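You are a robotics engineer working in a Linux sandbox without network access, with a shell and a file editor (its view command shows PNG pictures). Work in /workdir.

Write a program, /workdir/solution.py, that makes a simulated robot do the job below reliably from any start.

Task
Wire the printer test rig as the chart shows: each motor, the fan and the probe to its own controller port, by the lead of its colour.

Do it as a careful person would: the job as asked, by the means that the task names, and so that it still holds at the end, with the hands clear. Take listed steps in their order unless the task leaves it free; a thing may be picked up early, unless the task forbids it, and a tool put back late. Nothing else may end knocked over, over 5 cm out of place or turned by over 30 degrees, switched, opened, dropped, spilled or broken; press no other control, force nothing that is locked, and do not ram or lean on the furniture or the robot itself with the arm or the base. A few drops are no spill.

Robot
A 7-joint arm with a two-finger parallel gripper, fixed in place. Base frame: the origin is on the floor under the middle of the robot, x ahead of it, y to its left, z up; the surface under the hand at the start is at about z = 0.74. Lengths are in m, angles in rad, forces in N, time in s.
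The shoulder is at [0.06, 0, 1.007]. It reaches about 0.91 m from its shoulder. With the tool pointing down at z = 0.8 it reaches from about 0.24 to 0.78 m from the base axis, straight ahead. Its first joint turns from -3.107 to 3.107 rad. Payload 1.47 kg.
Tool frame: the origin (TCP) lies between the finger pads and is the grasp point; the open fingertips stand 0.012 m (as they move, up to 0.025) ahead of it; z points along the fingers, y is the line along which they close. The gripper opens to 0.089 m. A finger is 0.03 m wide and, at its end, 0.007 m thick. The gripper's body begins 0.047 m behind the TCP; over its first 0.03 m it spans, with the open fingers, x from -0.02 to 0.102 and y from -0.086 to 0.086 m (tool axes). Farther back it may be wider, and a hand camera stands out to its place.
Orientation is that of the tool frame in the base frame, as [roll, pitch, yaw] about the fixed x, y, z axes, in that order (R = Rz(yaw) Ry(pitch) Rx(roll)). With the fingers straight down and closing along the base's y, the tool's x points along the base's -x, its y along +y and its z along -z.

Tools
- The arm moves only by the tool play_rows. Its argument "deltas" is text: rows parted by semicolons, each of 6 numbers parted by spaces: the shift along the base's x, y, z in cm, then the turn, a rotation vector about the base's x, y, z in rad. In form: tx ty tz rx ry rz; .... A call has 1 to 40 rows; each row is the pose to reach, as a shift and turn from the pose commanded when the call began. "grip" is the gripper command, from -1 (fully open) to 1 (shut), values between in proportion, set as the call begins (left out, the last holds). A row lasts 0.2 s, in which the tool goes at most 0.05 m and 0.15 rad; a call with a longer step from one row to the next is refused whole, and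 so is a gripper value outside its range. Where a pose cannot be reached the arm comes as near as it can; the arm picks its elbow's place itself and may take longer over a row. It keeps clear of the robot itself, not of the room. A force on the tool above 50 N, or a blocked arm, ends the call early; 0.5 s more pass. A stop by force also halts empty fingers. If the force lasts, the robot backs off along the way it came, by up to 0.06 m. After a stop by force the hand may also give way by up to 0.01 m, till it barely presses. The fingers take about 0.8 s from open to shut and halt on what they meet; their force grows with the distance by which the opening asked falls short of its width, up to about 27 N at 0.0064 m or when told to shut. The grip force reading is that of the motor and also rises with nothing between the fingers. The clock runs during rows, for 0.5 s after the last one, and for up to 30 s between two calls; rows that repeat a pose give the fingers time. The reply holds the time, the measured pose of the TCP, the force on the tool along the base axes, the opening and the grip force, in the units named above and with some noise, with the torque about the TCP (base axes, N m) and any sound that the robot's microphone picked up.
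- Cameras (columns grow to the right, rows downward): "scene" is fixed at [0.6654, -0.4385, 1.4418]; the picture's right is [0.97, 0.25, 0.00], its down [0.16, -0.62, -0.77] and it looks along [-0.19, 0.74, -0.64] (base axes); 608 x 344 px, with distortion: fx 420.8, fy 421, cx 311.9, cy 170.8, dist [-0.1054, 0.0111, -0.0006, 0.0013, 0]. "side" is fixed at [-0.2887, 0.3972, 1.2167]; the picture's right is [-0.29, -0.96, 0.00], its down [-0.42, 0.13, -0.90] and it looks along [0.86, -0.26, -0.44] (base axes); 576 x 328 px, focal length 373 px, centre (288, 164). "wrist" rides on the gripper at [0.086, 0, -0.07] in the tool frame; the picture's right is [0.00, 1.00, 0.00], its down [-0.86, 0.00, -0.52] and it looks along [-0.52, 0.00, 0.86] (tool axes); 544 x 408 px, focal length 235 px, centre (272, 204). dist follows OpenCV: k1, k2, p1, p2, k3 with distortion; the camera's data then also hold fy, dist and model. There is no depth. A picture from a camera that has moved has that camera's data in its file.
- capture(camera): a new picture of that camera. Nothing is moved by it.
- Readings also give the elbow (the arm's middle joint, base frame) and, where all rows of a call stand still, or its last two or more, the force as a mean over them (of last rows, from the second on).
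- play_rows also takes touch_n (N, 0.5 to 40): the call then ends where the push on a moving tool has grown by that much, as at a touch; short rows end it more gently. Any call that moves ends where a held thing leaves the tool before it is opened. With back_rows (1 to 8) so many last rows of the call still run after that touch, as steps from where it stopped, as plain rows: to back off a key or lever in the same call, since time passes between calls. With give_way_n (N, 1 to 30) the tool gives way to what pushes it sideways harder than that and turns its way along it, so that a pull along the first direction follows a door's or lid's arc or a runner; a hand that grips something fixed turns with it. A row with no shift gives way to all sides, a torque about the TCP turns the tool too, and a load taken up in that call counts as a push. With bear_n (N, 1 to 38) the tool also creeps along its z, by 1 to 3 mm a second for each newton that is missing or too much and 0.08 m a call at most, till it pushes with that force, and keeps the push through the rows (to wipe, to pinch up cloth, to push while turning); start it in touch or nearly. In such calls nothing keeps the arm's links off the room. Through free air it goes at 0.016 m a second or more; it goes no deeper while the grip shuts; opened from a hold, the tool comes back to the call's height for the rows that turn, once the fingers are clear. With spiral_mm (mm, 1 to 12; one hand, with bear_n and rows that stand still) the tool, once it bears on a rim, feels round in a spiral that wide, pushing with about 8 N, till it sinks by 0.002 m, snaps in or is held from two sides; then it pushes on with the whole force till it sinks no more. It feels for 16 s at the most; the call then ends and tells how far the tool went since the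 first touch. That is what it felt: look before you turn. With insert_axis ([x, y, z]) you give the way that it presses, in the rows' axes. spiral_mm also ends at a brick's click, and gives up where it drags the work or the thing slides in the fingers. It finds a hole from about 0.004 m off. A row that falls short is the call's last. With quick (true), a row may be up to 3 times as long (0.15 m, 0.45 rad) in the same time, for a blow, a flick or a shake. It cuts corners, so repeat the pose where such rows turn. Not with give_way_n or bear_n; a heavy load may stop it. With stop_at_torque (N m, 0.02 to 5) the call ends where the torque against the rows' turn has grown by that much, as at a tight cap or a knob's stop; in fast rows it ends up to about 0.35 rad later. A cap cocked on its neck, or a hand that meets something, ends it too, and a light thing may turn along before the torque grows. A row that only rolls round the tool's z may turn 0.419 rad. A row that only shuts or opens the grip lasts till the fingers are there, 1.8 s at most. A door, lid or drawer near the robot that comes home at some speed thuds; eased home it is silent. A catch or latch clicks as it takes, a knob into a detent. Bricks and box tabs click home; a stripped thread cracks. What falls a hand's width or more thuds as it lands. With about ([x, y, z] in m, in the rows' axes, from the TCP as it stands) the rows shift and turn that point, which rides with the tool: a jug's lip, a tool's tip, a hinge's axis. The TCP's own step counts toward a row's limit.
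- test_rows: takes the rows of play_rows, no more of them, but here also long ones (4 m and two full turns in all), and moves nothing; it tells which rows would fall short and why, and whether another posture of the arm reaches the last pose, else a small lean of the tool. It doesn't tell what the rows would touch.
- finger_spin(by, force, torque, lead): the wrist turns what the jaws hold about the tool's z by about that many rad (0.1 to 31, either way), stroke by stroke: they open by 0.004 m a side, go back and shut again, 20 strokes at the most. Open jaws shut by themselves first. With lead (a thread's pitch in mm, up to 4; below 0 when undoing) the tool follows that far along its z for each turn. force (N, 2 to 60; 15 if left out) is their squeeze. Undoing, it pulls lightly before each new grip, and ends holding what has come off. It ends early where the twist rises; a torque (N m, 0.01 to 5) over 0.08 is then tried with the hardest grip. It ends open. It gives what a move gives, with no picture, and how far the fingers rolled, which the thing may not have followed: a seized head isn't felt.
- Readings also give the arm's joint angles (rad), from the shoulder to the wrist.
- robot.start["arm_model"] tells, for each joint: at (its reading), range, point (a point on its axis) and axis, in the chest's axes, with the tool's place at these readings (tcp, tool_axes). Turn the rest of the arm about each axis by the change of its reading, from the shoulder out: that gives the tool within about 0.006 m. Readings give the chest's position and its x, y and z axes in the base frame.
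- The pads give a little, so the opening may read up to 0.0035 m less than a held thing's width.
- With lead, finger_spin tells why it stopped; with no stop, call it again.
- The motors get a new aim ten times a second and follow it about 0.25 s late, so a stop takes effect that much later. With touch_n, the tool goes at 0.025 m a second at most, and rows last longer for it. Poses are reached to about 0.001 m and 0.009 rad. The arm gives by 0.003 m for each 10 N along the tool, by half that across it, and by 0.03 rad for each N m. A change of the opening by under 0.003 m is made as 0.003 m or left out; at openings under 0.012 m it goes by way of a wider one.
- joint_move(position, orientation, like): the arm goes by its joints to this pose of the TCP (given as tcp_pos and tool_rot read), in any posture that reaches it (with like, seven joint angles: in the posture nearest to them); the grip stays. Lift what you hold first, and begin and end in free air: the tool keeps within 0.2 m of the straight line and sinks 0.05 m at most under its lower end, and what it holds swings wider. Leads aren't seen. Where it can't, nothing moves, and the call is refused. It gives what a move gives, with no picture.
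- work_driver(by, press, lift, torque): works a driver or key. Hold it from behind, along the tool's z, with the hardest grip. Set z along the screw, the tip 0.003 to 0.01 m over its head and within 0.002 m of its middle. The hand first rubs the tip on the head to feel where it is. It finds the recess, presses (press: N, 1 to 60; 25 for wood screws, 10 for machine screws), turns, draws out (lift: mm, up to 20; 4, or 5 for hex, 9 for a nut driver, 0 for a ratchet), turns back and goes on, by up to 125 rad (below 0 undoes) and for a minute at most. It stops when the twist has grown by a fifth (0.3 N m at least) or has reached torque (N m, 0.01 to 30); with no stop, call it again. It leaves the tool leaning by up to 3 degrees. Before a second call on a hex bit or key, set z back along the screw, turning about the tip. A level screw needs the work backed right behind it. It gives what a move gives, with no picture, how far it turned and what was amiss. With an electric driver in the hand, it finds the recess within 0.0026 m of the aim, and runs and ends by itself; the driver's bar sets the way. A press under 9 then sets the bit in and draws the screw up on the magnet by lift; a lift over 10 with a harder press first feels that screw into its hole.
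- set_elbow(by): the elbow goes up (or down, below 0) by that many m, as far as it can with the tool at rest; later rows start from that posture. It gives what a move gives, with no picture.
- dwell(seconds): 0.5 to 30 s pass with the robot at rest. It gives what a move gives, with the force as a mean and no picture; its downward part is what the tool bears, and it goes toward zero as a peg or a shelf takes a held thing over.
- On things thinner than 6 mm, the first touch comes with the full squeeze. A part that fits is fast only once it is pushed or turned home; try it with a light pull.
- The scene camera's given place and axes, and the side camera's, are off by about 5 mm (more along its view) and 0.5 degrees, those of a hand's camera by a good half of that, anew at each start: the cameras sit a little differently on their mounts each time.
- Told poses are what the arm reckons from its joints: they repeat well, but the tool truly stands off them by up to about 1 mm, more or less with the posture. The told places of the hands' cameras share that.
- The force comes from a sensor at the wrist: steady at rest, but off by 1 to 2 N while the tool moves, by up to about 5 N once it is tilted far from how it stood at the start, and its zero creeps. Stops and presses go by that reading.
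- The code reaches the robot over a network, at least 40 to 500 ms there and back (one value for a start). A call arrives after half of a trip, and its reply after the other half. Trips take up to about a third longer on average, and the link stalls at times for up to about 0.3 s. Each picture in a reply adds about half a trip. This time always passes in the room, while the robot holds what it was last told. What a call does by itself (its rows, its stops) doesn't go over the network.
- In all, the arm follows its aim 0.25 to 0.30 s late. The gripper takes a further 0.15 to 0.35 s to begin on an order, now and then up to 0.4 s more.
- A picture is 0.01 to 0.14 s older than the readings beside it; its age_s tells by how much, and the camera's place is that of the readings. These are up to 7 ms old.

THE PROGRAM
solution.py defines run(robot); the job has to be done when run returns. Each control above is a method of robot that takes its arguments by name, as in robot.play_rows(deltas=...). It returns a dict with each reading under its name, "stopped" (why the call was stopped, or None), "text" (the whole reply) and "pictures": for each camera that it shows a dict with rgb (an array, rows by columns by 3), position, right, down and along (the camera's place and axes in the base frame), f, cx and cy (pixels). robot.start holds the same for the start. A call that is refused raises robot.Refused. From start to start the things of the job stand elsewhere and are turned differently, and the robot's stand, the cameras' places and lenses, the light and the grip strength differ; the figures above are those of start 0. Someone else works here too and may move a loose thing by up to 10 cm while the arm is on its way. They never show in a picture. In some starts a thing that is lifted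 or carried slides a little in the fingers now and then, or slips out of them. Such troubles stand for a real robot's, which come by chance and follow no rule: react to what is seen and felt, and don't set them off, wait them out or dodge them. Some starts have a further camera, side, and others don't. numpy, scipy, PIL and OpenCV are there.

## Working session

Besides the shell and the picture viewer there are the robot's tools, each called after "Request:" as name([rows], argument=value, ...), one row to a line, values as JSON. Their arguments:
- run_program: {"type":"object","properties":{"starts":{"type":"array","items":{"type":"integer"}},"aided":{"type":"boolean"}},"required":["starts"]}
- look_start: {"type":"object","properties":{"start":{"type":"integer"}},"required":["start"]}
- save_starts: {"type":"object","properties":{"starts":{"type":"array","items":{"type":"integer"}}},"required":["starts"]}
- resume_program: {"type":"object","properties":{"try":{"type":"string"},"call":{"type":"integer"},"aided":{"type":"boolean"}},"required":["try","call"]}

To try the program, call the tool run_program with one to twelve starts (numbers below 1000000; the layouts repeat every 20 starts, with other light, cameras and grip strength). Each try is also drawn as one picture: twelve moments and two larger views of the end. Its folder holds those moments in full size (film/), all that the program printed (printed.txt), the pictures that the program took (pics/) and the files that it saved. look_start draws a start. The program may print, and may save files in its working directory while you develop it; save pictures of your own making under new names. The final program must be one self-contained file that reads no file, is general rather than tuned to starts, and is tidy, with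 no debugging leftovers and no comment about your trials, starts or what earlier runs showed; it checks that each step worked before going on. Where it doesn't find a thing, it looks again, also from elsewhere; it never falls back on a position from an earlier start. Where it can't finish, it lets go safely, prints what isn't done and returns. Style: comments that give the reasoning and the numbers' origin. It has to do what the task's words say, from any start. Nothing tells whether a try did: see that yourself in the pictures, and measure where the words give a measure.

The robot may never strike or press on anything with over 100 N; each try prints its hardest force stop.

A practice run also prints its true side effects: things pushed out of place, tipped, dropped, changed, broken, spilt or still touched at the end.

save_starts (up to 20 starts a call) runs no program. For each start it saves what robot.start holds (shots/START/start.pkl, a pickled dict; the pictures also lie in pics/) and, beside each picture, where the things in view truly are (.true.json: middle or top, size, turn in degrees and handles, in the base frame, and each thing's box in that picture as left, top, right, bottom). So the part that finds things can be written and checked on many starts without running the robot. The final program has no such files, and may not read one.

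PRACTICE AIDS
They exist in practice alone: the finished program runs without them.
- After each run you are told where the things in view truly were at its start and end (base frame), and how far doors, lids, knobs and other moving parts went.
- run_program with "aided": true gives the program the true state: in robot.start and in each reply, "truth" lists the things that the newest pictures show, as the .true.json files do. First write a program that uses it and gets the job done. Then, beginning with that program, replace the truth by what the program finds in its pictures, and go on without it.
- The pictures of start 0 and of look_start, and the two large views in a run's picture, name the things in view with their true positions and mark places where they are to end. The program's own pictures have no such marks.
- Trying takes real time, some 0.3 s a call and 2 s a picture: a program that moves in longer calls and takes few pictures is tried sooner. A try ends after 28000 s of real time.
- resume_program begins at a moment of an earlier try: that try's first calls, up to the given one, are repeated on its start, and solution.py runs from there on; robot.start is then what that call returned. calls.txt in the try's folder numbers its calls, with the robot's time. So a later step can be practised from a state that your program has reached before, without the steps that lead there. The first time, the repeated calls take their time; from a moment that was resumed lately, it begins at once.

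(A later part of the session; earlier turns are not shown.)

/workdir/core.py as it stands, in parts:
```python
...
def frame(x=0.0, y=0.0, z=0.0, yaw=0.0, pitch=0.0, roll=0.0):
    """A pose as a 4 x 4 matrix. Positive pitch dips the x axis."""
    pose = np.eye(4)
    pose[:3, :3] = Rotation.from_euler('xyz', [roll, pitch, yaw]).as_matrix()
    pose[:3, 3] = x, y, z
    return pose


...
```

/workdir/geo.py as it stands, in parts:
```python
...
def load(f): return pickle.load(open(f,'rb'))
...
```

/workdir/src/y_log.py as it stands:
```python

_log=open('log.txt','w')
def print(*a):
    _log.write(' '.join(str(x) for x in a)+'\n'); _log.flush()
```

Request:
run_program(starts=[20,22,24,25,26,27,29,32,34,36])

```text
start 20: the program ran to its end; ended at 1206 s after 683 calls; force stops 0; side effects: none; picture: runs/009_start20/film.png
truly, at the start (base frame, m): red lead middle [0.369, 0.362, 0.743]; red plug middle [0.445, 0.466, 0.746], turned -61.0 degrees; red plug middle [0.468, 0.424, 0.746], turned -61.0 degrees; green lead middle [0.184, 0.345, 0.743]; green plug middle [0.298, 0.396, 0.746], turned -77.0 degrees; green plug middle [0.309, 0.349, 0.746], turned -77.0 degrees; blue lead middle [0.534, 0.111, 0.744]; blue plug middle [0.627, 0.201, 0.746], turned -56.0 degrees; blue plug middle [0.645, 0.156, 0.746], turned -50.0 degrees; yellow lead middle [0.434, 0.247, 0.743]; yellow plug middle [0.476, 0.365, 0.746], turned -31.0 degrees; yellow plug middle [0.518, 0.34, 0.746], turned -31.0 degrees; black lead middle [0.613, 0.075, 0.744]; black plug middle [0.722, 0.133, 0.746], turned -70.0 degrees; black plug middle [0.736, 0.087, 0.746], turned -74.0 degrees; white lead middle [0.523, 0.219, 0.743]
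truly, at the end (base frame, m): red lead middle [0.393, 0.393, 0.753]; red plug middle [0.384, 0.554, 0.766], turned -44.0 degrees; red plug middle [0.543, 0.395, 0.766], turned -47.0 degrees; green lead middle [0.422, 0.354, 0.752]; green plug middle [0.437, 0.501, 0.766], turned -45.0 degrees; green plug middle [0.567, 0.371, 0.766], turned -46.0 degrees; blue lead middle [0.51, 0.298, 0.754]; blue plug middle [0.49, 0.447, 0.766], turned -44.0 degrees; blue plug middle [0.592, 0.346, 0.766], turned -43.0 degrees; yellow lead middle [0.592, 0.229, 0.76]; yellow plug middle [0.61, 0.319, 0.765], turned -50.0 degrees; yellow plug middle [0.716, 0.222, 0.766], turned -47.0 degrees; black lead middle [0.623, 0.158, 0.753]; black plug middle [0.638, 0.297, 0.766], turned -46.0 degrees; black plug middle [0.765, 0.164, 0.765], turned -45.0 degrees; white lead middle [0.654, 0.124, 0.755]

start 22: the program ran to its end; ended at 916 s after 677 calls; force stops 0; side effects: none; picture: runs/009_start22/film.png
truly, at the start (base frame, m): red lead middle [0.339, -0.13, 0.743]; red plug middle [0.463, -0.116, 0.746], turned -95.0 degrees; red plug middle [0.459, -0.164, 0.746], turned -95.0 degrees; green lead middle [0.284, -0.098, 0.744]; green plug middle [0.388, -0.029, 0.746], turned -68.0 degrees; green plug middle [0.407, -0.073, 0.746], turned -67.0 degrees; blue lead middle [0.379, -0.404, 0.743]; blue plug middle [0.48, -0.338, 0.746], turned -61.0 degrees; blue plug middle [0.504, -0.38, 0.746], turned -61.0 degrees; yellow lead middle [0.5, -0.161, 0.743]; yellow plug middle [0.594, -0.084, 0.746], turned -97.0 degrees; yellow plug middle [0.587, -0.131, 0.746], turned -97.0 degrees; black lead middle [0.484, -0.654, 0.743]; black plug middle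 [0.572, -0.567, 0.746], turned -56.0 degrees; black plug middle [0.598, -0.607, 0.746], turned -56.0 degrees; white lead middle [0.338, -0.483, 0.743]
truly, at the end (base frame, m): red lead middle [0.503, -0.091, 0.752]; red plug middle [0.613, 0.02, 0.766], turned -89.0 degrees; red plug middle [0.611, -0.205, 0.766], turned -92.0 degrees; green lead middle [0.496, -0.147, 0.754]; green plug middle [0.609, -0.055, 0.765], turned -89.0 degrees; green plug middle [0.613, -0.239, 0.766], turned -91.0 degrees; blue lead middle [0.495, -0.193, 0.752]; blue plug middle [0.612, -0.13, 0.766], turned -90.0 degrees; blue plug middle [0.613, -0.273, 0.766], turned -91.0 degrees; yellow lead middle [0.503, -0.395, 0.751]; yellow plug middle [0.613, -0.307, 0.766], turned -90.0 degrees; yellow plug middle [0.608, -0.449, 0.766], turned -92.0 degrees; black lead middle [0.496, -0.433, 0.754]; black plug middle [0.611, -0.341, 0.766], turned -88.0 degrees; black plug middle [0.608, -0.525, 0.766], turned -91.0 degrees; white lead middle [0.501, -0.486, 0.755]

start 24: the program ran to its end; ended at 1109 s after 775 calls; force stops 0; side effects: none; picture: runs/009_start24/film.png
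truly, at the start (base frame, m): red lead middle [0.35, -0.307, 0.743]; red plug middle [0.439, -0.395, 0.746], turned -145.0 degrees; red plug middle [0.399, -0.421, 0.746], turned -145.0 degrees; green lead middle [0.421, -0.216, 0.743]; green plug middle [0.543, -0.245, 0.746], turned -114.0 degrees; green plug middle [0.523, -0.289, 0.746], turned -114.0 degrees; blue lead middle [0.149, -0.364, 0.744]; blue plug middle [0.245, -0.449, 0.746], turned -143.0 degrees; blue plug middle [0.193, -0.483, 0.746], turned -151.0 degrees; yellow lead middle [0.242, -0.29, 0.743]; yellow plug middle [0.318, -0.382, 0.746], turned -152.0 degrees; yellow plug middle [0.284, -0.412, 0.746], turned -157.0 degrees; black lead middle [-0.081, -0.597, 0.743]; black plug middle [0.041, -0.62, 0.746], turned -112.0 degrees; black plug middle [0.023, -0.664, 0.746], turned -112.0 degrees; white lead middle [0.24, -0.435, 0.743]
truly, at the end (base frame, m): red lead middle [0.397, -0.315, 0.753]; red plug middle [0.554, -0.313, 0.766], turned -135.0 degrees; red plug middle [0.394, -0.471, 0.766], turned -136.0 degrees; green lead middle [0.355, -0.349, 0.753]; green plug middle [0.5, -0.365, 0.766], turned -135.0 degrees; green plug middle [0.371, -0.496, 0.766], turned -136.0 degrees; blue lead middle [0.14, -0.429, 0.743]; blue plug middle [0.177, -0.548, 0.746], turned -172.0 degrees; blue plug middle [0.161, -0.549, 0.746], turned -162.0 degrees; yellow lead middle [0.186, -0.512, 0.755]; yellow plug middle [0.322, -0.544, 0.766], turned -134.0 degrees; yellow plug middle [0.221, -0.645, 0.766], turned -136.0 degrees; black lead middle [0.152, -0.552, 0.757]; black plug middle [0.297, -0.567, 0.766], turned -134.0 degrees; black plug middle [0.168, -0.698, 0.766], turned -135.0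 degrees; white lead middle [0.118, -0.595, 0.753]

start 25: the program ran to its end; ended at 1410 s after 855 calls; force stops 0; side effects: none; picture: runs/009_start25/film.png
truly, at the start (base frame, m): red lead middle [0.328, -0.071, 0.743]; red plug middle [0.453, -0.084, 0.746], turned -107.0 degrees; red plug middle [0.439, -0.13, 0.746], turned -107.0 degrees; green lead middle [0.406, 0.058, 0.743]; green plug middle [0.52, 0.11, 0.746], turned -76.0 degrees; green plug middle [0.531, 0.063, 0.746], turned -76.0 degrees; blue lead middle [0.372, -0.232, 0.743]; blue plug middle [0.493, -0.201, 0.746], turned -87.0 degrees; blue plug middle [0.496, -0.249, 0.746], turned -87.0 degrees; yellow lead middle [0.454, -0.066, 0.744]; yellow plug middle [0.566, -0.012, 0.746], turned -76.0 degrees; yellow plug middle [0.578, -0.058, 0.746], turned -76.0 degrees; black lead middle [0.414, -0.413, 0.743]; black plug middle [0.534, -0.443, 0.746], turned -115.0 degrees; black plug middle [0.514, -0.486, 0.746], turned -115.0 degrees; white lead middle [0.474, -0.326, 0.743]
truly, at the end (base frame, m): red lead middle [0.347, -0.081, 0.743]; red plug middle [0.47, -0.127, 0.746], turned -117.0 degrees; red plug middle [0.446, -0.134, 0.746], turned -102.0 degrees; green lead middle [0.498, -0.047, 0.753]; green plug middle [0.613, 0.045, 0.766], turned -90.0 degrees; green plug middle [0.613, -0.139, 0.766], turned -92.0 degrees; blue lead middle [0.339, -0.232, 0.743]; blue plug middle [0.435, -0.156, 0.746], turned -66.0 degrees; blue plug middle [0.462, -0.198, 0.746], turned -70.0 degrees; yellow lead middle [0.491, -0.278, 0.753]; yellow plug middle [0.607, -0.207, 0.767], turned -89.0 degrees; yellow plug middle [0.613, -0.35, 0.766], turned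 -91.0 degrees; black lead middle [0.462, -0.333, 0.749]; black plug middle [0.611, -0.241, 0.767], turned -90.0 degrees; black plug middle [0.449, -0.52, 0.746], turned -176.0 degrees; white lead middle [0.504, -0.388, 0.752]

start 26: the program ran to its end; ended at 1239 s after 829 calls; force stops 0; side effects: none; picture: runs/009_start26/film.png
truly, at the start (base frame, m): red lead middle [0.233, 0.35, 0.743]; red plug middle [0.338, 0.415, 0.746], turned -69.0 degrees; red plug middle [0.355, 0.37, 0.746], turned -69.0 degrees; green lead middle [0.136, 0.378, 0.743]; green plug middle [0.251, 0.427, 0.746], turned -78.0 degrees; green plug middle [0.261, 0.38, 0.746], turned -78.0 degrees; blue lead middle [0.492, 0.243, 0.743]; blue plug middle [0.533, 0.364, 0.746], turned -40.0 degrees; blue plug middle [0.57, 0.333, 0.746], turned -40.0 degrees; yellow lead middle [0.356, 0.292, 0.743]; yellow plug middle [0.469, 0.344, 0.746], turned -77.0 degrees; yellow plug middle [0.48, 0.297, 0.746], turned -77.0 degrees; black lead middle [0.574, 0.065, 0.743]; black plug middle [0.659, 0.141, 0.746], turned -66.0 degrees; black plug middle [0.696, 0.111, 0.746], turned -59.0 degrees; white lead middle [0.56, 0.135, 0.744]
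truly, at the end (base frame, m): red lead middle [0.348, 0.432, 0.752]; red plug middle [0.349, 0.589, 0.766], turned -45.0 degrees; red plug middle [0.505, 0.428, 0.766], turned -47.0 degrees; green lead middle [0.386, 0.39, 0.755]; green plug middle [0.402, 0.536, 0.766], turned -45.0 degrees; green plug middle [0.532, 0.406, 0.766], turned -46.0 degrees; blue lead middle [0.39, 0.333, 0.748]; blue plug middle [0.455, 0.483, 0.766], turned -45.0 degrees; blue plug middle [0.505, 0.217, 0.746], turned -128.0 degrees; yellow lead middle [0.547, 0.223, 0.755]; yellow plug middle [0.58, 0.358, 0.766], turned -45.0 degrees; yellow plug middle [0.681, 0.257, 0.766], turned -47.0 degrees; black lead middle [0.553, 0.17, 0.75]; black plug middle [0.6, 0.33, 0.765], turned -45.0 degrees; black plug middle [0.667, 0.029, 0.746], turned -145.0 degrees; white lead middle [0.629, 0.152, 0.752]

start 27: the program ran to its end; ended at 936 s after 714 calls; force stops 0; side effects: none; picture: runs/009_start27/film.png
truly, at the start (base frame, m): red lead middle [0.472, -0.114, 0.747]; red plug middle [0.588, -0.072, 0.746], turned -80.0 degrees; red plug middle [0.596, -0.12, 0.746], turned -80.0 degrees; green lead middle [0.283, -0.011, 0.741]; green plug middle [0.404, 0.023, 0.746], turned -85.0 degrees; green plug middle [0.407, -0.025, 0.746], turned -85.0 degrees; blue lead middle [0.415, -0.316, 0.744]; blue plug middle [0.526, -0.256, 0.746], turned -72.0 degrees; blue plug middle [0.539, -0.303, 0.746], turned -74.0 degrees; yellow lead middle [0.374, -0.123, 0.743]; yellow plug middle [0.496, -0.149, 0.746], turned -113.0 degrees; yellow plug middle [0.477, -0.194, 0.746], turned -113.0 degrees; black lead middle [0.478, -0.432, 0.743]; black plug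 middle [0.601, -0.408, 0.746], turned -95.0 degrees; black plug middle [0.597, -0.456, 0.746], turned -95.0 degrees; white lead middle [0.403, -0.349, 0.744]
truly, at the end (base frame, m): red lead middle [0.528, -0.161, 0.755]; red plug middle [0.545, -0.001, 0.749], turned 3.0 degrees; red plug middle [0.61, -0.155, 0.766], turned -89.0 degrees; green lead middle [0.538, -0.15, 0.754]; green plug middle [0.613, -0.006, 0.766], turned -88.0 degrees; green plug middle [0.613, -0.189, 0.766], turned -89.0 degrees; blue lead middle [0.517, -0.236, 0.755]; blue plug middle [0.613, -0.08, 0.766], turned -89.0 degrees; blue plug middle [0.572, -0.312, 0.749], turned -40.0 degrees; yellow lead middle [0.501, -0.303, 0.754]; yellow plug middle [0.613, -0.257, 0.766], turned -91.0 degrees; yellow plug middle [0.613, -0.4, 0.766], turned -92.0 degrees; black lead middle [0.499, -0.385, 0.751]; black plug middle [0.612, -0.291, 0.766], turned -89.0 degrees; black plug middle [0.611, -0.475, 0.766], turned -91.0 degrees; white lead middle [0.521, -0.415, 0.755]

start 29: the program ran to its end; ended at 1139 s after 822 calls; force stops 1, the hardest at 50 N; side effects: none; picture: runs/009_start29/film.png
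truly, at the start (base frame, m): red lead middle [0.498, 0.326, 0.744]; red plug middle [0.603, 0.398, 0.746], turned -64.0 degrees; red plug middle [0.617, 0.353, 0.746], turned -67.0 degrees; green lead middle [0.395, 0.432, 0.743]; green plug middle [0.49, 0.514, 0.746], turned -60.0 degrees; green plug middle [0.514, 0.473, 0.746], turned -60.0 degrees; blue lead middle [0.537, 0.058, 0.742]; blue plug middle [0.636, 0.049, 0.746], turned -75.0 degrees; blue plug middle [0.649, 0.003, 0.746], turned -75.0 degrees; yellow lead middle [0.523, 0.26, 0.744]; yellow plug middle [0.647, 0.266, 0.746], turned -94.0 degrees; yellow plug middle [0.641, 0.219, 0.746], turned -99.0 degrees; black lead middle [0.389, -0.028, 0.743]; black plug middle [0.513, -0.026, 0.746], turned -100.0 degrees; black plug middle [0.504, -0.074, 0.746], turned -100.0 degrees; white lead middle [0.471, 0.003, 0.743]
truly, at the end (base frame, m): red lead middle [0.587, 0.361, 0.751]; red plug middle [0.658, 0.519, 0.765], turned -88.0 degrees; red plug middle [0.656, 0.306, 0.747], turned -30.0 degrees; green lead middle [0.547, 0.354, 0.752]; green plug middle [0.66, 0.445, 0.766], turned -89.0 degrees; green plug middle [0.663, 0.262, 0.766], turned -92.0 degrees; blue lead middle [0.546, 0.315, 0.753]; blue plug middle [0.66, 0.37, 0.766], turned -91.0 degrees; blue plug middle [0.659, 0.227, 0.766], turned -89.0 degrees; yellow lead middle [0.566, 0.165, 0.752]; yellow plug middle [0.663, 0.193, 0.766], turned -91.0 degrees; yellow plug middle [0.663, 0.05, 0.766], turned -91.0 degrees; black lead middle [0.545, 0.064, 0.752]; black plug middle [0.656, 0.158, 0.765], turned -86.0 degrees; black plug middle [0.662, -0.025, 0.766], turned -91.0 degrees; white lead middle [0.556, 0.025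, 0.752]

start 32: the program ran to its end; ended at 971 s after 605 calls; force stops 0; side effects: none; picture: runs/009_start32/film.png
truly, at the start (base frame, m): red lead middle [0.326, 0.084, 0.743]; red plug middle [0.445, 0.122, 0.746], turned -84.0 degrees; red plug middle [0.45, 0.074, 0.746], turned -84.0 degrees; green lead middle [0.311, 0.178, 0.743]; green plug middle [0.43, 0.216, 0.746], turned -83.0 degrees; green plug middle [0.436, 0.169, 0.746], turned -83.0 degrees; blue lead middle [0.324, -0.182, 0.745]; blue plug middle [0.412, -0.093, 0.746], turned -55.0 degrees; blue plug middle [0.439, -0.132, 0.746], turned -54.0 degrees; yellow lead middle [0.422, -0.152, 0.746]; yellow plug middle [0.532, -0.079, 0.746], turned -67.0 degrees; yellow plug middle [0.535, -0.126, 0.746], turned -62.0 degrees; black lead middle [0.397, -0.281, 0.743]; black plug middle [0.508, -0.335, 0.746], turned -127.0 degrees; black plug middle [0.479, -0.374, 0.746], turned -127.0 degrees; white lead middle [0.414, -0.186, 0.744]
truly, at the end (base frame, m): red lead middle [0.452, 0.108, 0.752]; red plug middle [0.563, 0.22, 0.766], turned -90.0 degrees; red plug middle [0.558, -0.005, 0.766], turned -91.0 degrees; green lead middle [0.449, 0.054, 0.753]; green plug middle [0.563, 0.145, 0.766], turned -89.0 degrees; green plug middle [0.563, -0.039, 0.766], turned -91.0 degrees; blue lead middle [0.446, -0.013, 0.753]; blue plug middle [0.563, 0.07, 0.766], turned -89.0 degrees; blue plug middle [0.563, -0.073, 0.766], turned -90.0 degrees; yellow lead middle [0.454, -0.148, 0.753]; yellow plug middle [0.563, -0.107, 0.766], turned -91.0 degrees; yellow plug middle [0.563, -0.25, 0.766], turned -92.0 degrees; black lead middle [0.447, -0.235,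 0.753]; black plug middle [0.561, -0.141, 0.766], turned -88.0 degrees; black plug middle [0.56, -0.325, 0.766], turned -89.0 degrees; white lead middle [0.452, -0.285, 0.752]

start 34: the program ran to its end; ended at 1596 s after 962 calls; force stops 0; side effects: none; picture: runs/009_start34/film.png
truly, at the start (base frame, m): red lead middle [0.161, 0.465, 0.743]; red plug middle [0.107, 0.577, 0.746], turned 15.0 degrees; red plug middle [0.153, 0.589, 0.746], turned 15.0 degrees; green lead middle [-0.043, 0.437, 0.743]; green plug middle [-0.005, 0.557, 0.746], turned -29.0 degrees; green plug middle [0.037, 0.533, 0.746], turned -29.0 degrees; blue lead middle [0.322, 0.365, 0.743]; blue plug middle [0.284, 0.484, 0.746], turned 7.0 degrees; blue plug middle [0.332, 0.49, 0.746], turned 7.0 degrees; yellow lead middle [0.245, 0.439, 0.743]; yellow plug middle [0.226, 0.561, 0.746], turned 2.0 degrees; yellow plug middle [0.274, 0.562, 0.746], turned 2.0 degrees; black lead middle [0.408, 0.474, 0.745]; black plug middle [0.463, 0.585, 0.746], turned -38.0 degrees; black plug middle [0.501, 0.555, 0.746], turned -35.0 degrees; white lead middle [0.395, 0.458, 0.743]
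truly, at the end (base frame, m): red lead middle [0.161, 0.465, 0.743]; red plug middle [0.107, 0.577, 0.746], turned 15.0 degrees; red plug middle [0.153, 0.589, 0.746], turned 15.0 degrees; green lead middle [-0.043, 0.437, 0.743]; green plug middle [-0.005, 0.557, 0.746], turned -29.0 degrees; green plug middle [0.037, 0.533, 0.746], turned -29.0 degrees; blue lead middle [0.361, 0.324, 0.743]; blue plug middle [0.25, 0.436, 0.746], turned 34.0 degrees; blue plug middle [0.5, 0.408, 0.746], turned -55.0 degrees; yellow lead middle [0.324, 0.492, 0.753]; yellow plug middle [0.257, 0.607, 0.766], turned 1.0 degrees; yellow plug middle [0.4, 0.613, 0.766], turned -1.0 degrees; black lead middle [0.385, 0.466, 0.756]; black plug middle [0.291, 0.612, 0.766], turned 2.0 degrees; black plug middle [0.565, 0.463, 0.746], turned -85.0 degrees; white lead middle [0.37, 0.491, 0.754]

start 36: the program ran to its end; ended at 1704 s after 894 calls; force stops 0; side effects: none; picture: runs/009_start36/film.png
truly, at the start (base frame, m): red lead middle [0.228, 0.49, 0.743]; red plug middle [0.341, 0.545, 0.746], turned -75.0 degrees; red plug middle [0.353, 0.499, 0.746], turned -75.0 degrees; green lead middle [0.136, 0.538, 0.743]; green plug middle [0.22, 0.631, 0.746], turned -53.0 degrees; green plug middle [0.249, 0.593, 0.746], turned -53.0 degrees; blue lead middle [0.431, 0.358, 0.744]; blue plug middle [0.475, 0.462, 0.746], turned -41.0 degrees; blue plug middle [0.523, 0.456, 0.746], turned -40.0 degrees; yellow lead middle [0.395, 0.407, 0.743]; yellow plug middle [0.402, 0.532, 0.746], turned -16.0 degrees; yellow plug middle [0.446, 0.52, 0.746], turned -15.0 degrees; black lead middle [0.541, 0.136, 0.743]; black plug middle [0.645, 0.201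, 0.746], turned -69.0 degrees; black plug middle [0.662, 0.157, 0.746], turned -69.0 degrees; white lead middle [0.474, 0.244, 0.743]
truly, at the end (base frame, m): red lead middle [0.316, 0.539, 0.753]; red plug middle [0.314, 0.695, 0.766], turned -45.0 degrees; red plug middle [0.473, 0.536, 0.766], turned -46.0 degrees; green lead middle [0.327, 0.482, 0.748]; green plug middle [0.223, 0.63, 0.746], turned 19.0 degrees; green plug middle [0.497, 0.512, 0.766], turned -45.0 degrees; blue lead middle [0.423, 0.416, 0.747]; blue plug middle [0.539, 0.419, 0.746], turned -99.0 degrees; blue plug middle [0.521, 0.488, 0.766], turned -45.0 degrees; yellow lead middle [0.508, 0.334, 0.752]; yellow plug middle [0.544, 0.464, 0.766], turned -47.0 degrees; yellow plug middle [0.645, 0.363, 0.766], turned -48.0 degrees; black lead middle [0.517, 0.072, 0.742]; black plug middle [0.576, 0.163, 0.746], turned -58.0 degrees; black plug middle [0.632, 0.145, 0.746], turned -49.0 degrees; white lead middle [0.583, 0.288, 0.758]
```

```bash
cd /workdir; cat > lg.py <<'EOF'
import sys,re
for run in sys.argv[1:]:
    out=[]
    for l in open(run+'/log.txt'):
        l=l.strip()
        if l.startswith('SURVEY'): out.append(' | '+l.split()[1]+(l[l.index('{'):].replace("'",'').replace(' ','') if '{}' not in l else ''))
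        elif l.startswith('MOVE'): w=l.split(); out.append(' '+w[1][:3]+'>'+(w[-1][:3] if w[-1] in('port','device') else 'P'))
        elif l.startswith('TROUBLE'): out.append(' !'+' '.join(l.split()[1:]).replace('the ','')[:26])
        elif l.startswith('press 38'): out.append(' HOME')
        elif l.startswith(('DONE','Trouble','Traceback','solution.')) or 'Error' in l or 'Refused' in l: out.append(' '+l[:90])
    print(run[-7:],''.join(out))
EOF
python3 lg.py runs/009_start*
```

```text
start20  | 0 whi>P | 1 whi>P | 2 whi>P | 3 whi>P | 4 whi>P | 5 blu>P | 6 blu>P | 7 whi>P | 8 bla>por | 9 bla>dev HOME !no click | 10{bla:0} blu>P | 11{bla:0} whi>dev HOME !no click | 12{bla:0,whi:1} whi>P | 13{bla:0} yel>dev | 14{bla:0,whi:1} yel>por !no click | 15{yel:0,bla:0,whi:1} red>por | 16{yel:0,bla:0,whi:1} red>dev | 17{yel:0,bla:0,whi:1} gre>por HOME | 18{yel:0,bla:0,whi:1} gre>dev | 19{yel:0,bla:0,whi:1} blu>dev !fingers landed on somethin | 20{yel:0,bla:0,whi:1} blu>dev | 21{yel:0,bla:0,whi:1} blu>por HOME | 22{yel:0,bla:0,whi:1} whi>por !no click | 23{yel:0,bla:0,whi:0} Traceback (most recent call last):
start22  | 0 whi>P | 1 blu>P | 2 whi>P | 3 blu>P | 4 yel>dev !no click | 5 blu>P | 6 yel>por | 7{yel:0} red>por HOME !no click | 8{yel:0} bla>P | 9{red:1,yel:0} bla>por | 10{yel:0} whi>P | 11 whi>P | 12{yel:0} whi>P | 13{red:1} bla>dev !no click | 14{red:1,bla:0} whi>por !fingers landed on somethin | 15{bla:0} red>dev | 16{red:0,bla:0} blu>por | 17{bla:0} blu>P | 18{red:0,yel:0,bla:0,whi:1} blu>dev HOME | 19{bla:0} gre>por | 20{red:0} gre>dev HOME !no click | 21{red:0,gre:0,yel:0,bla:0} whi>por | 22{red:0,gre:0,bla:0} whi>dev !no click | 23{red:0,gre:0,bla:0,whi:0} Traceback (most recent call last):
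start24  | 0 bla>P | 1 whi>dev | 2{blu:1} blu>P !no posture carries plug to | 3{blu:0} whi>por | 4{blu:1} blu>P !fingers landed on somethin | 5 yel>dev | 6{blu:1} yel>por | 7{blu:1} bla>por | 8{blu:1} bla>dev | 9{blu:1} gre>P | 10{blu:1} gre>P | 11{blu:1} red>por HOME !no click | 12{red:1,blu:1} red>P | 13{red:1,blu:1} gre>por | 14{red:1,blu:1} gre>dev HOME !no click | 15{red:1,gre:0,blu:1} red>dev | 16{red:0,gre:0,blu:1} blu>por !fingers landed on somethin | 17{red:0,gre:0,blu:1} blu>por !fingers landed on somethin | 18{gre:0,blu:1} blu>por !fingers landed on somethin | 19{red:0,gre:0,blu:1} blu>por !fingers landed on somethin | 20{red:0,gre:0,blu:1} blu>por !fingers landed on somethin | 21{red:0,gre:0,blu:1} blu>por !fingers landed on somethin | 22{red:0,gre:0,blu:1} blu>por !fingers landed on somethin | 23{red:0,gre:0,blu:1} blu>por !fingers landed on somethin | 24{red:0,gre:0,blu:1} blu>por !fingers landed on somethin | 25{red:0,gre:0,blu:1} blu>por !fingers landed on somethin | 26{red:0,gre:0,blu:1} blu>por !fingers landed on somethin | 27{red:0,gre:0,blu:1} blu>por !fingers landed on somethin DONE 8 1108.9
start25  | 0 bla>P | 1 bla>P | 2 whi>por | 3 whi>dev | 4 blu>P | 5 blu>P | 6 yel>dev | 7 yel>por !no click | 8{red:1,yel:0} gre>por HOME | 9{red:1,yel:0} red>P !fingers landed on somethin | 10{yel:0} gre>dev | 11{yel:0} bla>por | 12{red:1,yel:0} bla>dev !no posture carries plug to | 13{red:1,yel:0} bla>dev !no posture carries plug to | 14{yel:0} bla>dev !no posture carries plug to | 15{red:1,yel:0} bla>dev !no posture carries plug to | 16{yel:0} bla>dev !no posture carries plug to | 17{red:1,yel:0} bla>dev !no posture carries plug to | 18{red:1,yel:0} bla>dev !no posture carries plug to | 19{yel:0} bla>dev !no posture carries plug to | 20{yel:0} bla>dev !no posture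 carries plug to | 21{red:1,yel:0} red>P !fingers landed on somethin | 22{yel:0} red>dev !fingers landed on somethin | 23{red:1,yel:0} blu>dev !fingers landed on somethin | 24{red:1,yel:0} bla>dev !no posture carries plug to | 25{yel:0} bla>dev !no posture carries plug to | 26{yel:0} red>dev !fingers landed on somethin | 27{yel:0} bla>dev !no posture carries plug to DONE 6 1410.0
start26  | 0 red>por HOME !no click | 1{red:1} bla>P | 2{red:1} bla>P | 3{red:1} whi>por HOME !no click | 4{red:1,whi:1} whi>P | 5{red:1,whi:1} blu>P | 6{red:1,whi:1} yel>dev | 7{red:1,whi:1} blu>P !fingers landed on somethin | 8{red:1,whi:1} blu>P !fingers landed on somethin | 9{red:1,blu:1,whi:1} yel>por | 10{red:1,whi:1} bla>por HOME !no click | 11{red:1,bla:1,whi:1} gre>por !fingers landed on somethin | 12{red:1,bla:1,whi:1} gre>por !fingers landed on somethin | 13{red:1,bla:1,whi:1} gre>por !fingers landed on somethin | 14{red:1,bla:1,whi:1} bla>dev !no posture carries plug to | 15{red:1,bla:1,whi:1} blu>dev | 16{red:1,bla:1,whi:1} blu>por !fingers landed on somethin | 17{red:1,bla:1,whi:1} blu>por !fingers landed on somethin | 18{red:1,bla:1,whi:1} blu>por !fingers landed on somethin | 19{red:1,bla:1,whi:1} blu>por !fingers landed on somethin | 20{red:1,bla:1,whi:1} blu>por !fingers landed on somethin | 21{red:1,bla:1,whi:1} blu>por !fingers landed on somethin | 22{red:1,bla:1,whi:1} blu>por !fingers landed on somethin | 23{red:1,bla:1,whi:1} red>dev | 24{red:0,bla:1,whi:1} gre>por | 25{red:0,bla:1,whi:1} gre>dev | 26{red:0,bla:1,whi:1} whi>dev HOME | 27{red:0,bla:1,whi:0} bla>dev !no posture carries plug to DONE 7 1238.6
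start27  | 0 blu>P | 1 whi>P | 2 blu>P | 3 whi>P | 4 bla>dev | 5 bla>por | 6 yel>P !fingers landed on somethin | 7 whi>por | 8 whi>dev HOME !no click | 9{whi:0} yel>P | 10{whi:0} yel>P !fingers landed on somethin | 11{whi:0} red>por HOME !no click | 12{red:1,whi:0} red>P | 13{red:1,whi:0} gre>por | 14{red:1,whi:0} gre>dev | 15{red:1,whi:0} blu>P | 16{red:1,whi:0} yel>dev HOME | 17{red:1,whi:0} blu>P !blue plug is no longer whe | 18{red:1,whi:0} blu>P !blue plug is no longer whe | 19{red:1,whi:0} yel>por !fingers landed on somethin | 20{red:1,whi:0} yel>por | 21{red:1,whi:0} red>por !lead holds back: stopped i | 22{red:0,whi:0} blu>dev | 23{red:1,whi:0} red>P | 24{red:1,whi:0} blu>por !fingers landed on somethin | 25{red:1,whi:0} blu>por !fingers landed on somethin | 26{red:1,whi:0} blu>por !fingers landed on somethin | 27{red:1,whi:0} blu>por !fingers landed on somethin DONE 8 935.7
start29  | 0 blu>P | 1 blu>P | 2 yel>dev | 3 yel>por | 4 whi>P | 5 bla>por !lead holds back: stopped i | 6 whi>P | 7 bla>por !no click | 8{bla:1} gre>P | 9{bla:1} red>por !no click | 10{bla:1} red>por !fingers landed on somethin | 11{bla:1} red>dev HOME !no click | 12{red:1} bla>dev | 13{red:1,bla:0} gre>por HOME | 14{bla:0} gre>dev HOME !no click | 15{red:1,gre:0,bla:0} blu>dev HOME !no click | 16{gre:0,blu:1,bla:0} blu>P !fingers landed on somethin | 17{red:1,gre:0,blu:1,bla:0} blu>P !fingers landed on somethin | 18{red:1,gre:0,blu:1,bla:0} whi>dev !no click | 19{gre:0,blu:1,bla:0,whi:1} blu>por HOME !no click | 20{red:1,gre:0,blu:0,bla:0,whi:1} whi>dev !lead holds back: stopped i | 21{gre:0,blu:0,bla:0,whi:1} whi>dev !lead holds back: stopped i | 22{gre:0,blu:0,bla:0,whi:1} whi>dev !lead holds back: stopped i | 23{red:1,gre:0,blu:0,bla:0,whi:1} whi>dev !lead holds back: stopped i | 24{red:1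,gre:0,blu:0,bla:0,whi:1} whi>dev !lead holds back: stopped i | 25{red:1,gre:0,blu:0,bla:0,whi:1} whi>dev !lead holds back: stopped i | 26{red:1,gre:0,blu:0,bla:0} whi>por !no click | 27{red:1,gre:0,blu:0,bla:0,whi:1} whi>dev HOME !no click DONE 4 1138.6
start32  | 0 gre>P | 1 red>por !no click | 2{red:1} bla>P | 3{red:1} red>P | 4{red:1} bla>P | 5{red:1} whi>por | 6{red:1} whi>dev HOME !no click | 7{red:1,whi:0} blu>P !fingers landed on somethin | 8{red:1,whi:0} blu>P !fingers landed on somethin | 9{red:1,whi:0} yel>dev HOME | 10{red:1,whi:0} yel>por | 11{red:1,whi:0} gre>por HOME | 12{red:1,whi:0} gre>dev | 13{red:1,whi:0} blu>dev | 14{red:1,whi:0} blu>por !fingers landed on somethin | 15{red:1,whi:0} blu>por !fingers landed on somethin | 16{red:1,whi:0} blu>por HOME | 17{red:1,whi:0} bla>por | 18{red:1,whi:0} bla>dev HOME | 19{red:1,whi:0} red>dev | 20{red:0,whi:0} Traceback (most recent call last):
start34  | 0 bla>P | 1 bla>P | 2 whi>por HOME !no click | 3{whi:1} whi>P | 4{whi:1} blu>P | 5{whi:1} blu>P | 6{whi:1} yel>dev | 7{whi:1} blu>P | 8{whi:1} yel>por !no click | 9{yel:0,whi:1} bla>por HOME | 10{yel:0,whi:1} whi>P | 11{yel:0,whi:1} whi>P | 12{yel:0,whi:1} whi>P | 13{yel:0,whi:1} whi>P | 14{yel:0,whi:1} whi>P | 15{yel:0,whi:1} whi>P | 16{yel:0,whi:1} whi>P | 17{yel:0,whi:1} whi>P | 18{yel:0,whi:1} whi>P | 19{yel:0,whi:1} whi>P | 20{yel:0,whi:1} whi>P | 21{yel:0,whi:1} whi>P | 22{yel:0,whi:1} whi>P | 23{yel:0,whi:1} whi>P | 24{yel:0,whi:1} whi>P | 25{yel:0,whi:1} whi>P | 26{yel:0,whi:1} whi>P | 27{yel:0,whi:1} whi>P DONE 2 1595.6
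start36  | 0 bla>P | 1 whi>por | 2 whi>dev !no click | 3 whi>dev HOME !no click | 4{whi:0} blu>P | 5{whi:0} yel>dev | 6{whi:0} blu>P | 7{whi:0} blu>P !fingers landed on somethin | 8{whi:0} blu>P !fingers landed on somethin | 9{whi:0} yel>por | 10{whi:0} gre>P | 11{whi:0} red>por | 12{whi:0} red>dev | 13{whi:0} gre>por | 14{whi:0} gre>dev !no posture carries plug to | 15{whi:0} gre>dev !no posture carries plug to | 16{whi:0} gre>dev !no posture carries plug to | 17{whi:0} gre>dev !no posture carries plug to | 18{whi:0} blu>por HOME | 19{whi:0} blu>dev !fingers landed on somethin | 20{whi:0} blu>dev !fingers landed on somethin | 21{whi:0} blu>dev !lead holds back: stopped i | 22{whi:0} blu>dev !fingers landed on somethin | 23{whi:0} blu>dev !fingers landed on somethin | 24{whi:0} blu>dev !fingers landed on somethin | 25{whi:0} blu>dev !fingers landed on somethin | 26{whi:0} blu>dev !fingers landed on somethin | 27{whi:0} blu>dev !fingers landed on somethin DONE 7 1704.2
```

```bash
cd /workdir; grep -E "^(MOVE|  press|  depth|  touch)" runs/009_start32/log.txt | grep -A3 -E "> (port|device)" | grep -v '^--' | cut -c1-130 | sed 's/it sank and bears again, or is held from tw//' | paste - - - - | sed 's/  */ /g;s/\t//g' | cut -c1-220
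```

```text
MOVE red [-0.127 0.163] 7.0 -> port touch [-11.4 0.8 0.4] press 24 None [-0.4 0.9 -0.5] [-9.45, 1.72, 1.96] [0.0064, 0.0002, 0.0012] it sank and bears again, or is held from t depth [-5.1 0.6 0.6] [-0.4 0.9 -0.5]
MOVE white [-0.048 -0.142] -31.0 -> port touch [-12.7 -0.1 -0.6] press 24 snap [-1.3 0. -0.3] [-10.26, 1.97, 1.8] [0.0136, 0.0005, 0.0009] it sank and bears again, or is held from t depth [-0. 0.9 -0.2] [-1.3 0. -0.3]
MOVE white [-0.069 -0.18 ] -39.0 -> device touch [-11.9 0.3 -0.1] press 24 None [-0.1 -0.5 -0.7] [-9.81, 3.12, 1.92] [0.0091, 0.0002, 0.0011] it sank and bears again, or is held from t depth [-3.9 1. 0.3] [-0.1 -0.5 -0.7
MOVE yellow [-0.066 -0.044] 55.0 -> device touch [-13.4 0. -0.2] press 24 None [ 0. -0.6 0. ] [-12.13, 0.49, 0.97] [0.0078, -0.0002, 0.0004] it sank and bears again, or is held from t depth [-3.8 0.8 -0.8] [ 0. -0.6 0. ]
MOVE yellow [-0.097 -0.038] 50.0 -> port touch [-13.4 0. 0. ] press 24 snap [0.1 0. 0. ] [-9.75, 1.49, 1.95] [0.0092, 0.0001, 0.0009] it sank and bears again, or is held from t depth [-1.9 0.7 -0.4] [0.1 0. 0. ]
MOVE green [-0.187 0.26 ] 9.0 -> port touch [-11.6 0.2 0.3] press 24 None [-0.1 -0.7 -0.6] [-10.72, 0.57, 1.04] [0.0064, -0.0001, 0.0013] it sank and bears again, or is held from t depth [-4.3 0.6 0.3] [-0.1 -0.7 -0.6]
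MOVE green [-0.144 0.299] 66.0 -> device touch [-12.7 0.1 -0. ] press 24 snap [-0.8 0.2 0.1] [-8.2, 0.47, 1.95] [0.007, 0.0001, 0.0006] it sank and bears again, or is held from t depth [-1. 0.8 -0.1] [-0.8 0.2 0.1]
MOVE blue [-0.163 -0.008] 50.0 -> device touch [-8.5 0.5 -0.4] press 24 snap [0.4 0. 0.1] [-10.05, 0.49, 2.34] [0.0089, 0.0001, 0.0012] it sank and bears again, or is held from t depth [ 1.4 0.7 -0.4] [0.4 0. 0.1]
MOVE blue [-0.097 -0.119] -72.0 -> portMOVE blue [-0.094 -0.12 ] -73.0 -> portMOVE blue [-0.092 -0.119] -70.0 -> port touch [-9.2 0.7 -0.2]
 press 24 None [-1.4 -0.2 -0.2] [-10.14, -0.11, 2.15] [0.0056, 0.0003, 0.0011] it sank and bears again, or is held from t depth [-3.7 0.8 -0.1] [-1.4 -0.2 -0.2]MOVE black [-0.15 -0.299] -39.0 -> port touch [-9.6 1. 0.2]
 press 24 snap [ 0.1 -0.1 -0.4] [-8.34, 0.64, 1.7] [0.0072, -0.0009, 0.0016] it sank and bears again, or is held from t depth [-1.5 0.6 0.4] [ 0.1 -0.1 -0.4]MOVE black [-0.167 -0.328] -83.0 -> device touch [-7.5 0.7 -0.1
 press 24 None [-0.2 0.8 -0.1] [-9.84, 0.12, 0.68] [0.0075, 0.0009, 0.0023] it sank and bears again, or is held from t depth [-2.6 1.1 -0.2] [-0.2 0.8 -0.1]MOVE red [-0.159 0.237] 73.0 -> device touch [-11.9 1.1 -0.7]
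 press 24 snap [ 3.1 1.1 -1.9] [-7.84, -0.66, 0.25] [0.0099, 0.0001, 0.0017] it sank and bears again, or is held from t depth [-1.2 0.9 0.1] [ 3.1 1.1 -1.9]
```

```bash
cd /workdir; grep -h -B1 -A1 "press 38" runs/009_start*/log.txt | grep -v '^--' | sed 's/it sank and bears again, or is held from tw//;s/  */ /g' | paste - - - | cut -c1-170 | head -24; python3 - <<'EOF'
import pickle,sys
sys.argv=['','runs/009_start32']
N=pickle.load(open('runs/009_start32/notes.pkl','rb'))
print([(i,n['what'][:2],n['socket'][0][:3]) for i,n in enumerate(N) if n['what'] in('short','failed')])
N=pickle.load(open('runs/009_start29/notes.pkl','rb'))
print([(i,n['what'][:2],n['socket'][0][:3]) for i,n in enumerate(N) if n['what'] in('short','failed')])
EOF
```

```text
 depth [-4.4 -0.4 0.6] [-3.9 -1.3 0.5]	 press 38 None [-25. -14.6 4.5] [-14.7, -8.57, 2.45] None 	TROUBLE no click
 depth [-1.9 -0.5 -0.1] [-0.7 -0.6 -0.7]	 press 38 None [-21. -8.9 1.8] [-10.8, -4.58, 0.41] None 	TROUBLE no click
 depth [-2.6 -0.2 -0.1] [ 0.1 -0.9 -0.6]	 press 38 snap [-14.9 -13.9 6. ] [-7.89, -7.54, 3.27] None 	SURVEY 18 {'yel': 0, 'bla': 0, 'whi': 1}
 depth [-4.7 -0.5 -0.6] [ -3.1 -0.4 -11. ]	 press 38 snap [-18.5 -15.3 5.2] [-13.05, -10.53, 4.07] None 	SURVEY 22 {'yel': 0, 'bla': 0, 'whi': 1}
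 depth [-2.5 -0.4 0.3] [-0.3 -0.7 -0.9]	 press 38 None [-18.8 3.5 5.6] [-8.94, 1.24, 2.86] None 	TROUBLE no click
 depth [ 0.8 -0.5 -0.1] [-1.6 -0.3 -0.5]	 press 38 snap [-16.1 0.9 5.7] [-7.98, -0.05, 2.87] None 	SURVEY 19 {'bla': 0}
 depth [-1.5 -0.2 -0.6] [-1. -0.8 -0.1]	 press 38 None [-23.2 1.7 9. ] [-12.6, 0.75, 4.72] None 	TROUBLE no click
 depth [-2.4 0.9 -0.2] [-0.2 0.6 1. ]	 press 38 None [-11.9 16.7 6.7] [-5.76, 8.24, 3.53] None 	TROUBLE no click
 depth [-1. 0.7 -0.3] [-0.7 0.5 0.4]	 press 38 None [-14.3 15.7 7.3] [-6.56, 7.32, 3.65] None 	TROUBLE no click
 depth [-1.3 1. -1.2] [-0.7 0.9 -0.1]	 press 38 snap [-16.9 3.2 4. ] [-8.7, 1.65, 1.86] None 	SURVEY 9 {'red': 1, 'yel': 0}
 depth [-2.2 0.3 -0.2] [-0.8 -1.1 -0.4]	 press 38 None [-18. -17.8 8.7] [-8.98, -9.01, 4.24] None 	TROUBLE no click
 depth [-3.3 -0.5 0.2] [-0.7 -0.9 -0.3]	 press 38 None [-26.2 -16.4 10.1] [-13.89, -9.08, 5.4] None 	TROUBLE no click
 depth [-5. 0.1 0.7] [-4.6 -2.8 -2.9]	 press 38 None [-23.7 -20.5 8.4] [-13.04, -11.38, 4.4] None 	TROUBLE no click
 depth [-1.8 -0.6 -0.3] [ 0.1 -0.6 -0.7]	 press 38 snap [-16.6 -8.7 3.2] [-7.41, -4.27, 1.32] None 	SURVEY 27 {'red': 0, 'bla': 1, 'whi': 0}
 depth [-4.4 -0.9 0.2] [-1.6 -1.5 -1.1]	 press 38 None [-19.9 7.7 3.7] [-10.79, 3.66, 1.55] None 	TROUBLE no click
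 depth [-3.6 -0.6 -0.4] [-0.8 -0.8 -0.4]	 press 38 None [-20.7 3.4 6.1] [-10.88, 1.25, 2.86] None 	TROUBLE no click
 depth [-3.6 -0.7 -0.2] [-2.3 -0.2 -0.4]	 press 38 snap [-12.1 -1.2 0.5] [-13.22, 2.13, 2.31] None 	SURVEY 17 {'red': 1, 'whi': 0}
 depth [-3.3 -1. -0.9] [-2.9 -3.4 0.5]	 press 38 None [-18.9 -9.6 2. ] [-10.0, -6.13, 1.09] None 	TROUBLE no click
 depth [-1.5 -1. -0.1] [-0.9 0.1 -0.5]	 press 38 snap [-18.5 -4.8 2.6] [-9.96, -3.36, 1.23] None 	SURVEY 14 {'bla': 0}
 depth [-3. -1.2 -0.2] [-2.1 -1.5 0.3]	 press 38 None [-19.2 -9.2 1.3] [-11.73, -6.26, 0.75] None 	TROUBLE no click
 depth [-4.1 -1. 0.3] [-2.9 -1.7 0.4]	 press 38 None [-24.4 -8. 3.7] [-12.95, -5.01, 1.74] None 	TROUBLE no click
 depth [-4.3 -0.9 -1.2] [-1.6 -0.7 -0.9]	 press 38 None [-1.5 -0.9 0. ] [-4.54, -1.2, 0.24] None the held thing left the tool; the commande	TROUBLE no click
 depth [-4.7 -1.1 0.1] [-1.2 -0.9 -0.4]	 press 38 None [-31.1 0.2 11. ] [-17.22, -0.16, 5.66] None 	TROUBLE no click
 depth [-3.9 1. 0.3] [-0.1 -0.5 -0.7]	 press 38 None [-25.2 7.8 4.2] [-14.07, 4.65, 2.18] None 	TROUBLE no click
[(3, 'fa', 'red'), (11, 'sh', 'whi'), (12, 'fa', 'whi'), (15, 'sh', 'yel'), (20, 'sh', 'gre'), (27, 'sh', 'blu'), (32, 'sh', 'bla')]
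[(11, 'fa', 'bla'), (15, 'fa', 'red'), (18, 'sh', 'red'), (19, 'fa', 'red'), (24, 'sh', 'gre'), (27, 'sh', 'gre'), (28, 'fa', 'gre'), (31, 'sh', 'blu'), (32, 'fa', 'blu'), (35, 'fa', 'whi'), (38, 'sh', 'blu'), (39, 'fa', 'blu'), (48, 'fa', 'whi'), (51, 'sh', 'whi'), (52, 'fa', 'whi')]
```

```bash
cd /workdir; python3 - <<'EOF'
import pickle
for r,k in (('009_start26',0),('009_start32',0)):
    N=pickle.load(open(f'runs/{r}/notes.pkl','rb'))
    n=[n for n in N if n['what']=='before'][k]
    t=n['state']['time']
    print(r,n['socket'],t,[l.strip() for l in open(f'runs/{r}/calls.txt') if l[0].isdigit() and abs(float(l.split()[1])-t)<0.8])
EOF
cat > exp1.py <<'EOF'
np.set_printoptions(precision=1,suppress=True,linewidth=200)
def run(robot):
    class R: pass
    st=robot.start
    yaw=st['tool_rot'][2]+np.pi
    F=frame(yaw=yaw)[:3,:3]; p0=np.array(st['tcp_pos'])
    def step(d,**o):
        v=F@np.array(d)*0.1
        r=robot.play_rows(deltas='%f %f %f 0 0 0; %f %f %f 0 0 0'%(*v,*v),**o)
        f=F.T@np.array(r['wrist_force'])
        print(np.array(d),F.T@(np.array(r['tcp_pos'])-p0)*1000,f,F.T@np.array(r['ft_torque'])*10,r.get('heard'),r['stopped'])
        return r,f
    step((5,0,0)); f=np.zeros(3)
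    for i in range(16):
        r,f=step((1.5,0.1*f[1],0.2*f[2]))
        if r.get('heard') or f[0]<-42: break
    step((-2,0,0)); step((-2,0,0))
EOF
cat core.py src/y_log.py exp1.py > solution.py
```

```text
009_start26 ('red', 'port') 83.0 ['61 83.0 s play_rows', '62 83.0 s capture']
009_start32 ('red', 'port') 107.2 ['77 107.2 s play_rows', '78 107.5 s capture']
```

```bash
cd /workdir && ls && ls runs | tail -20 && cat exp1.py && wc -l src/*
```

```text
ba0.py
build.sh
core.py
dv.py
exp1.py
geo.py
kin0.py
lg.py
lib0.py
loc0.py
mont.py
mos.py
notes.py
pics
pk.py
rigs.pkl
runs
shots
solution.py
src
start0
t1.py
t10.py
t2.py
t3.py
t4.py
t4b.py
t5.py
t6.py
t7.py
t8.py
t9.py
v
006_start2
006_start4
006_start5
006_start9
007_start0
007_start14
007_start16
007_start27
008_start16
008_start4
009_start20
009_start22
009_start24
009_start25
009_start26
009_start27
009_start29
009_start32
009_start34
009_start36
np.set_printoptions(precision=1,suppress=True,linewidth=200)
def run(robot):
    class R: pass
    st=robot.start
    yaw=st['tool_rot'][2]+np.pi
    F=frame(yaw=yaw)[:3,:3]; p0=np.array(st['tcp_pos'])
    def step(d,**o):
        v=F@np.array(d)*0.1
        r=robot.play_rows(deltas='%f %f %f 0 0 0; %f %f %f 0 0 0'%(*v,*v),**o)
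        f=F.T@np.array(r['wrist_force'])
        print(np.array(d),F.T@(np.array(r['tcp_pos'])-p0)*1000,f,F.T@np.array(r['ft_torque'])*10,r.get('heard'),r['stopped'])
        return r,f
    step((5,0,0)); f=np.zeros(3)
    for i in range(16):
        r,f=step((1.5,0.1*f[1],0.2*f[2]))
        if r.get('heard') or f[0]<-42: break
    step((-2,0,0)); step((-2,0,0))
   84 src/a_model.py
  126 src/b_arm.py
   85 src/c_view.py
  147 src/d_rig.py
  108 src/e_leads.py
  105 src/f_find.py
  320 src/g_job.py
   66 src/g_job0.py
  183 src/g_plan.py
    4 src/y_log.py
   21 src/z_collect.py
   15 src/z_dev.py
 1264 total
```

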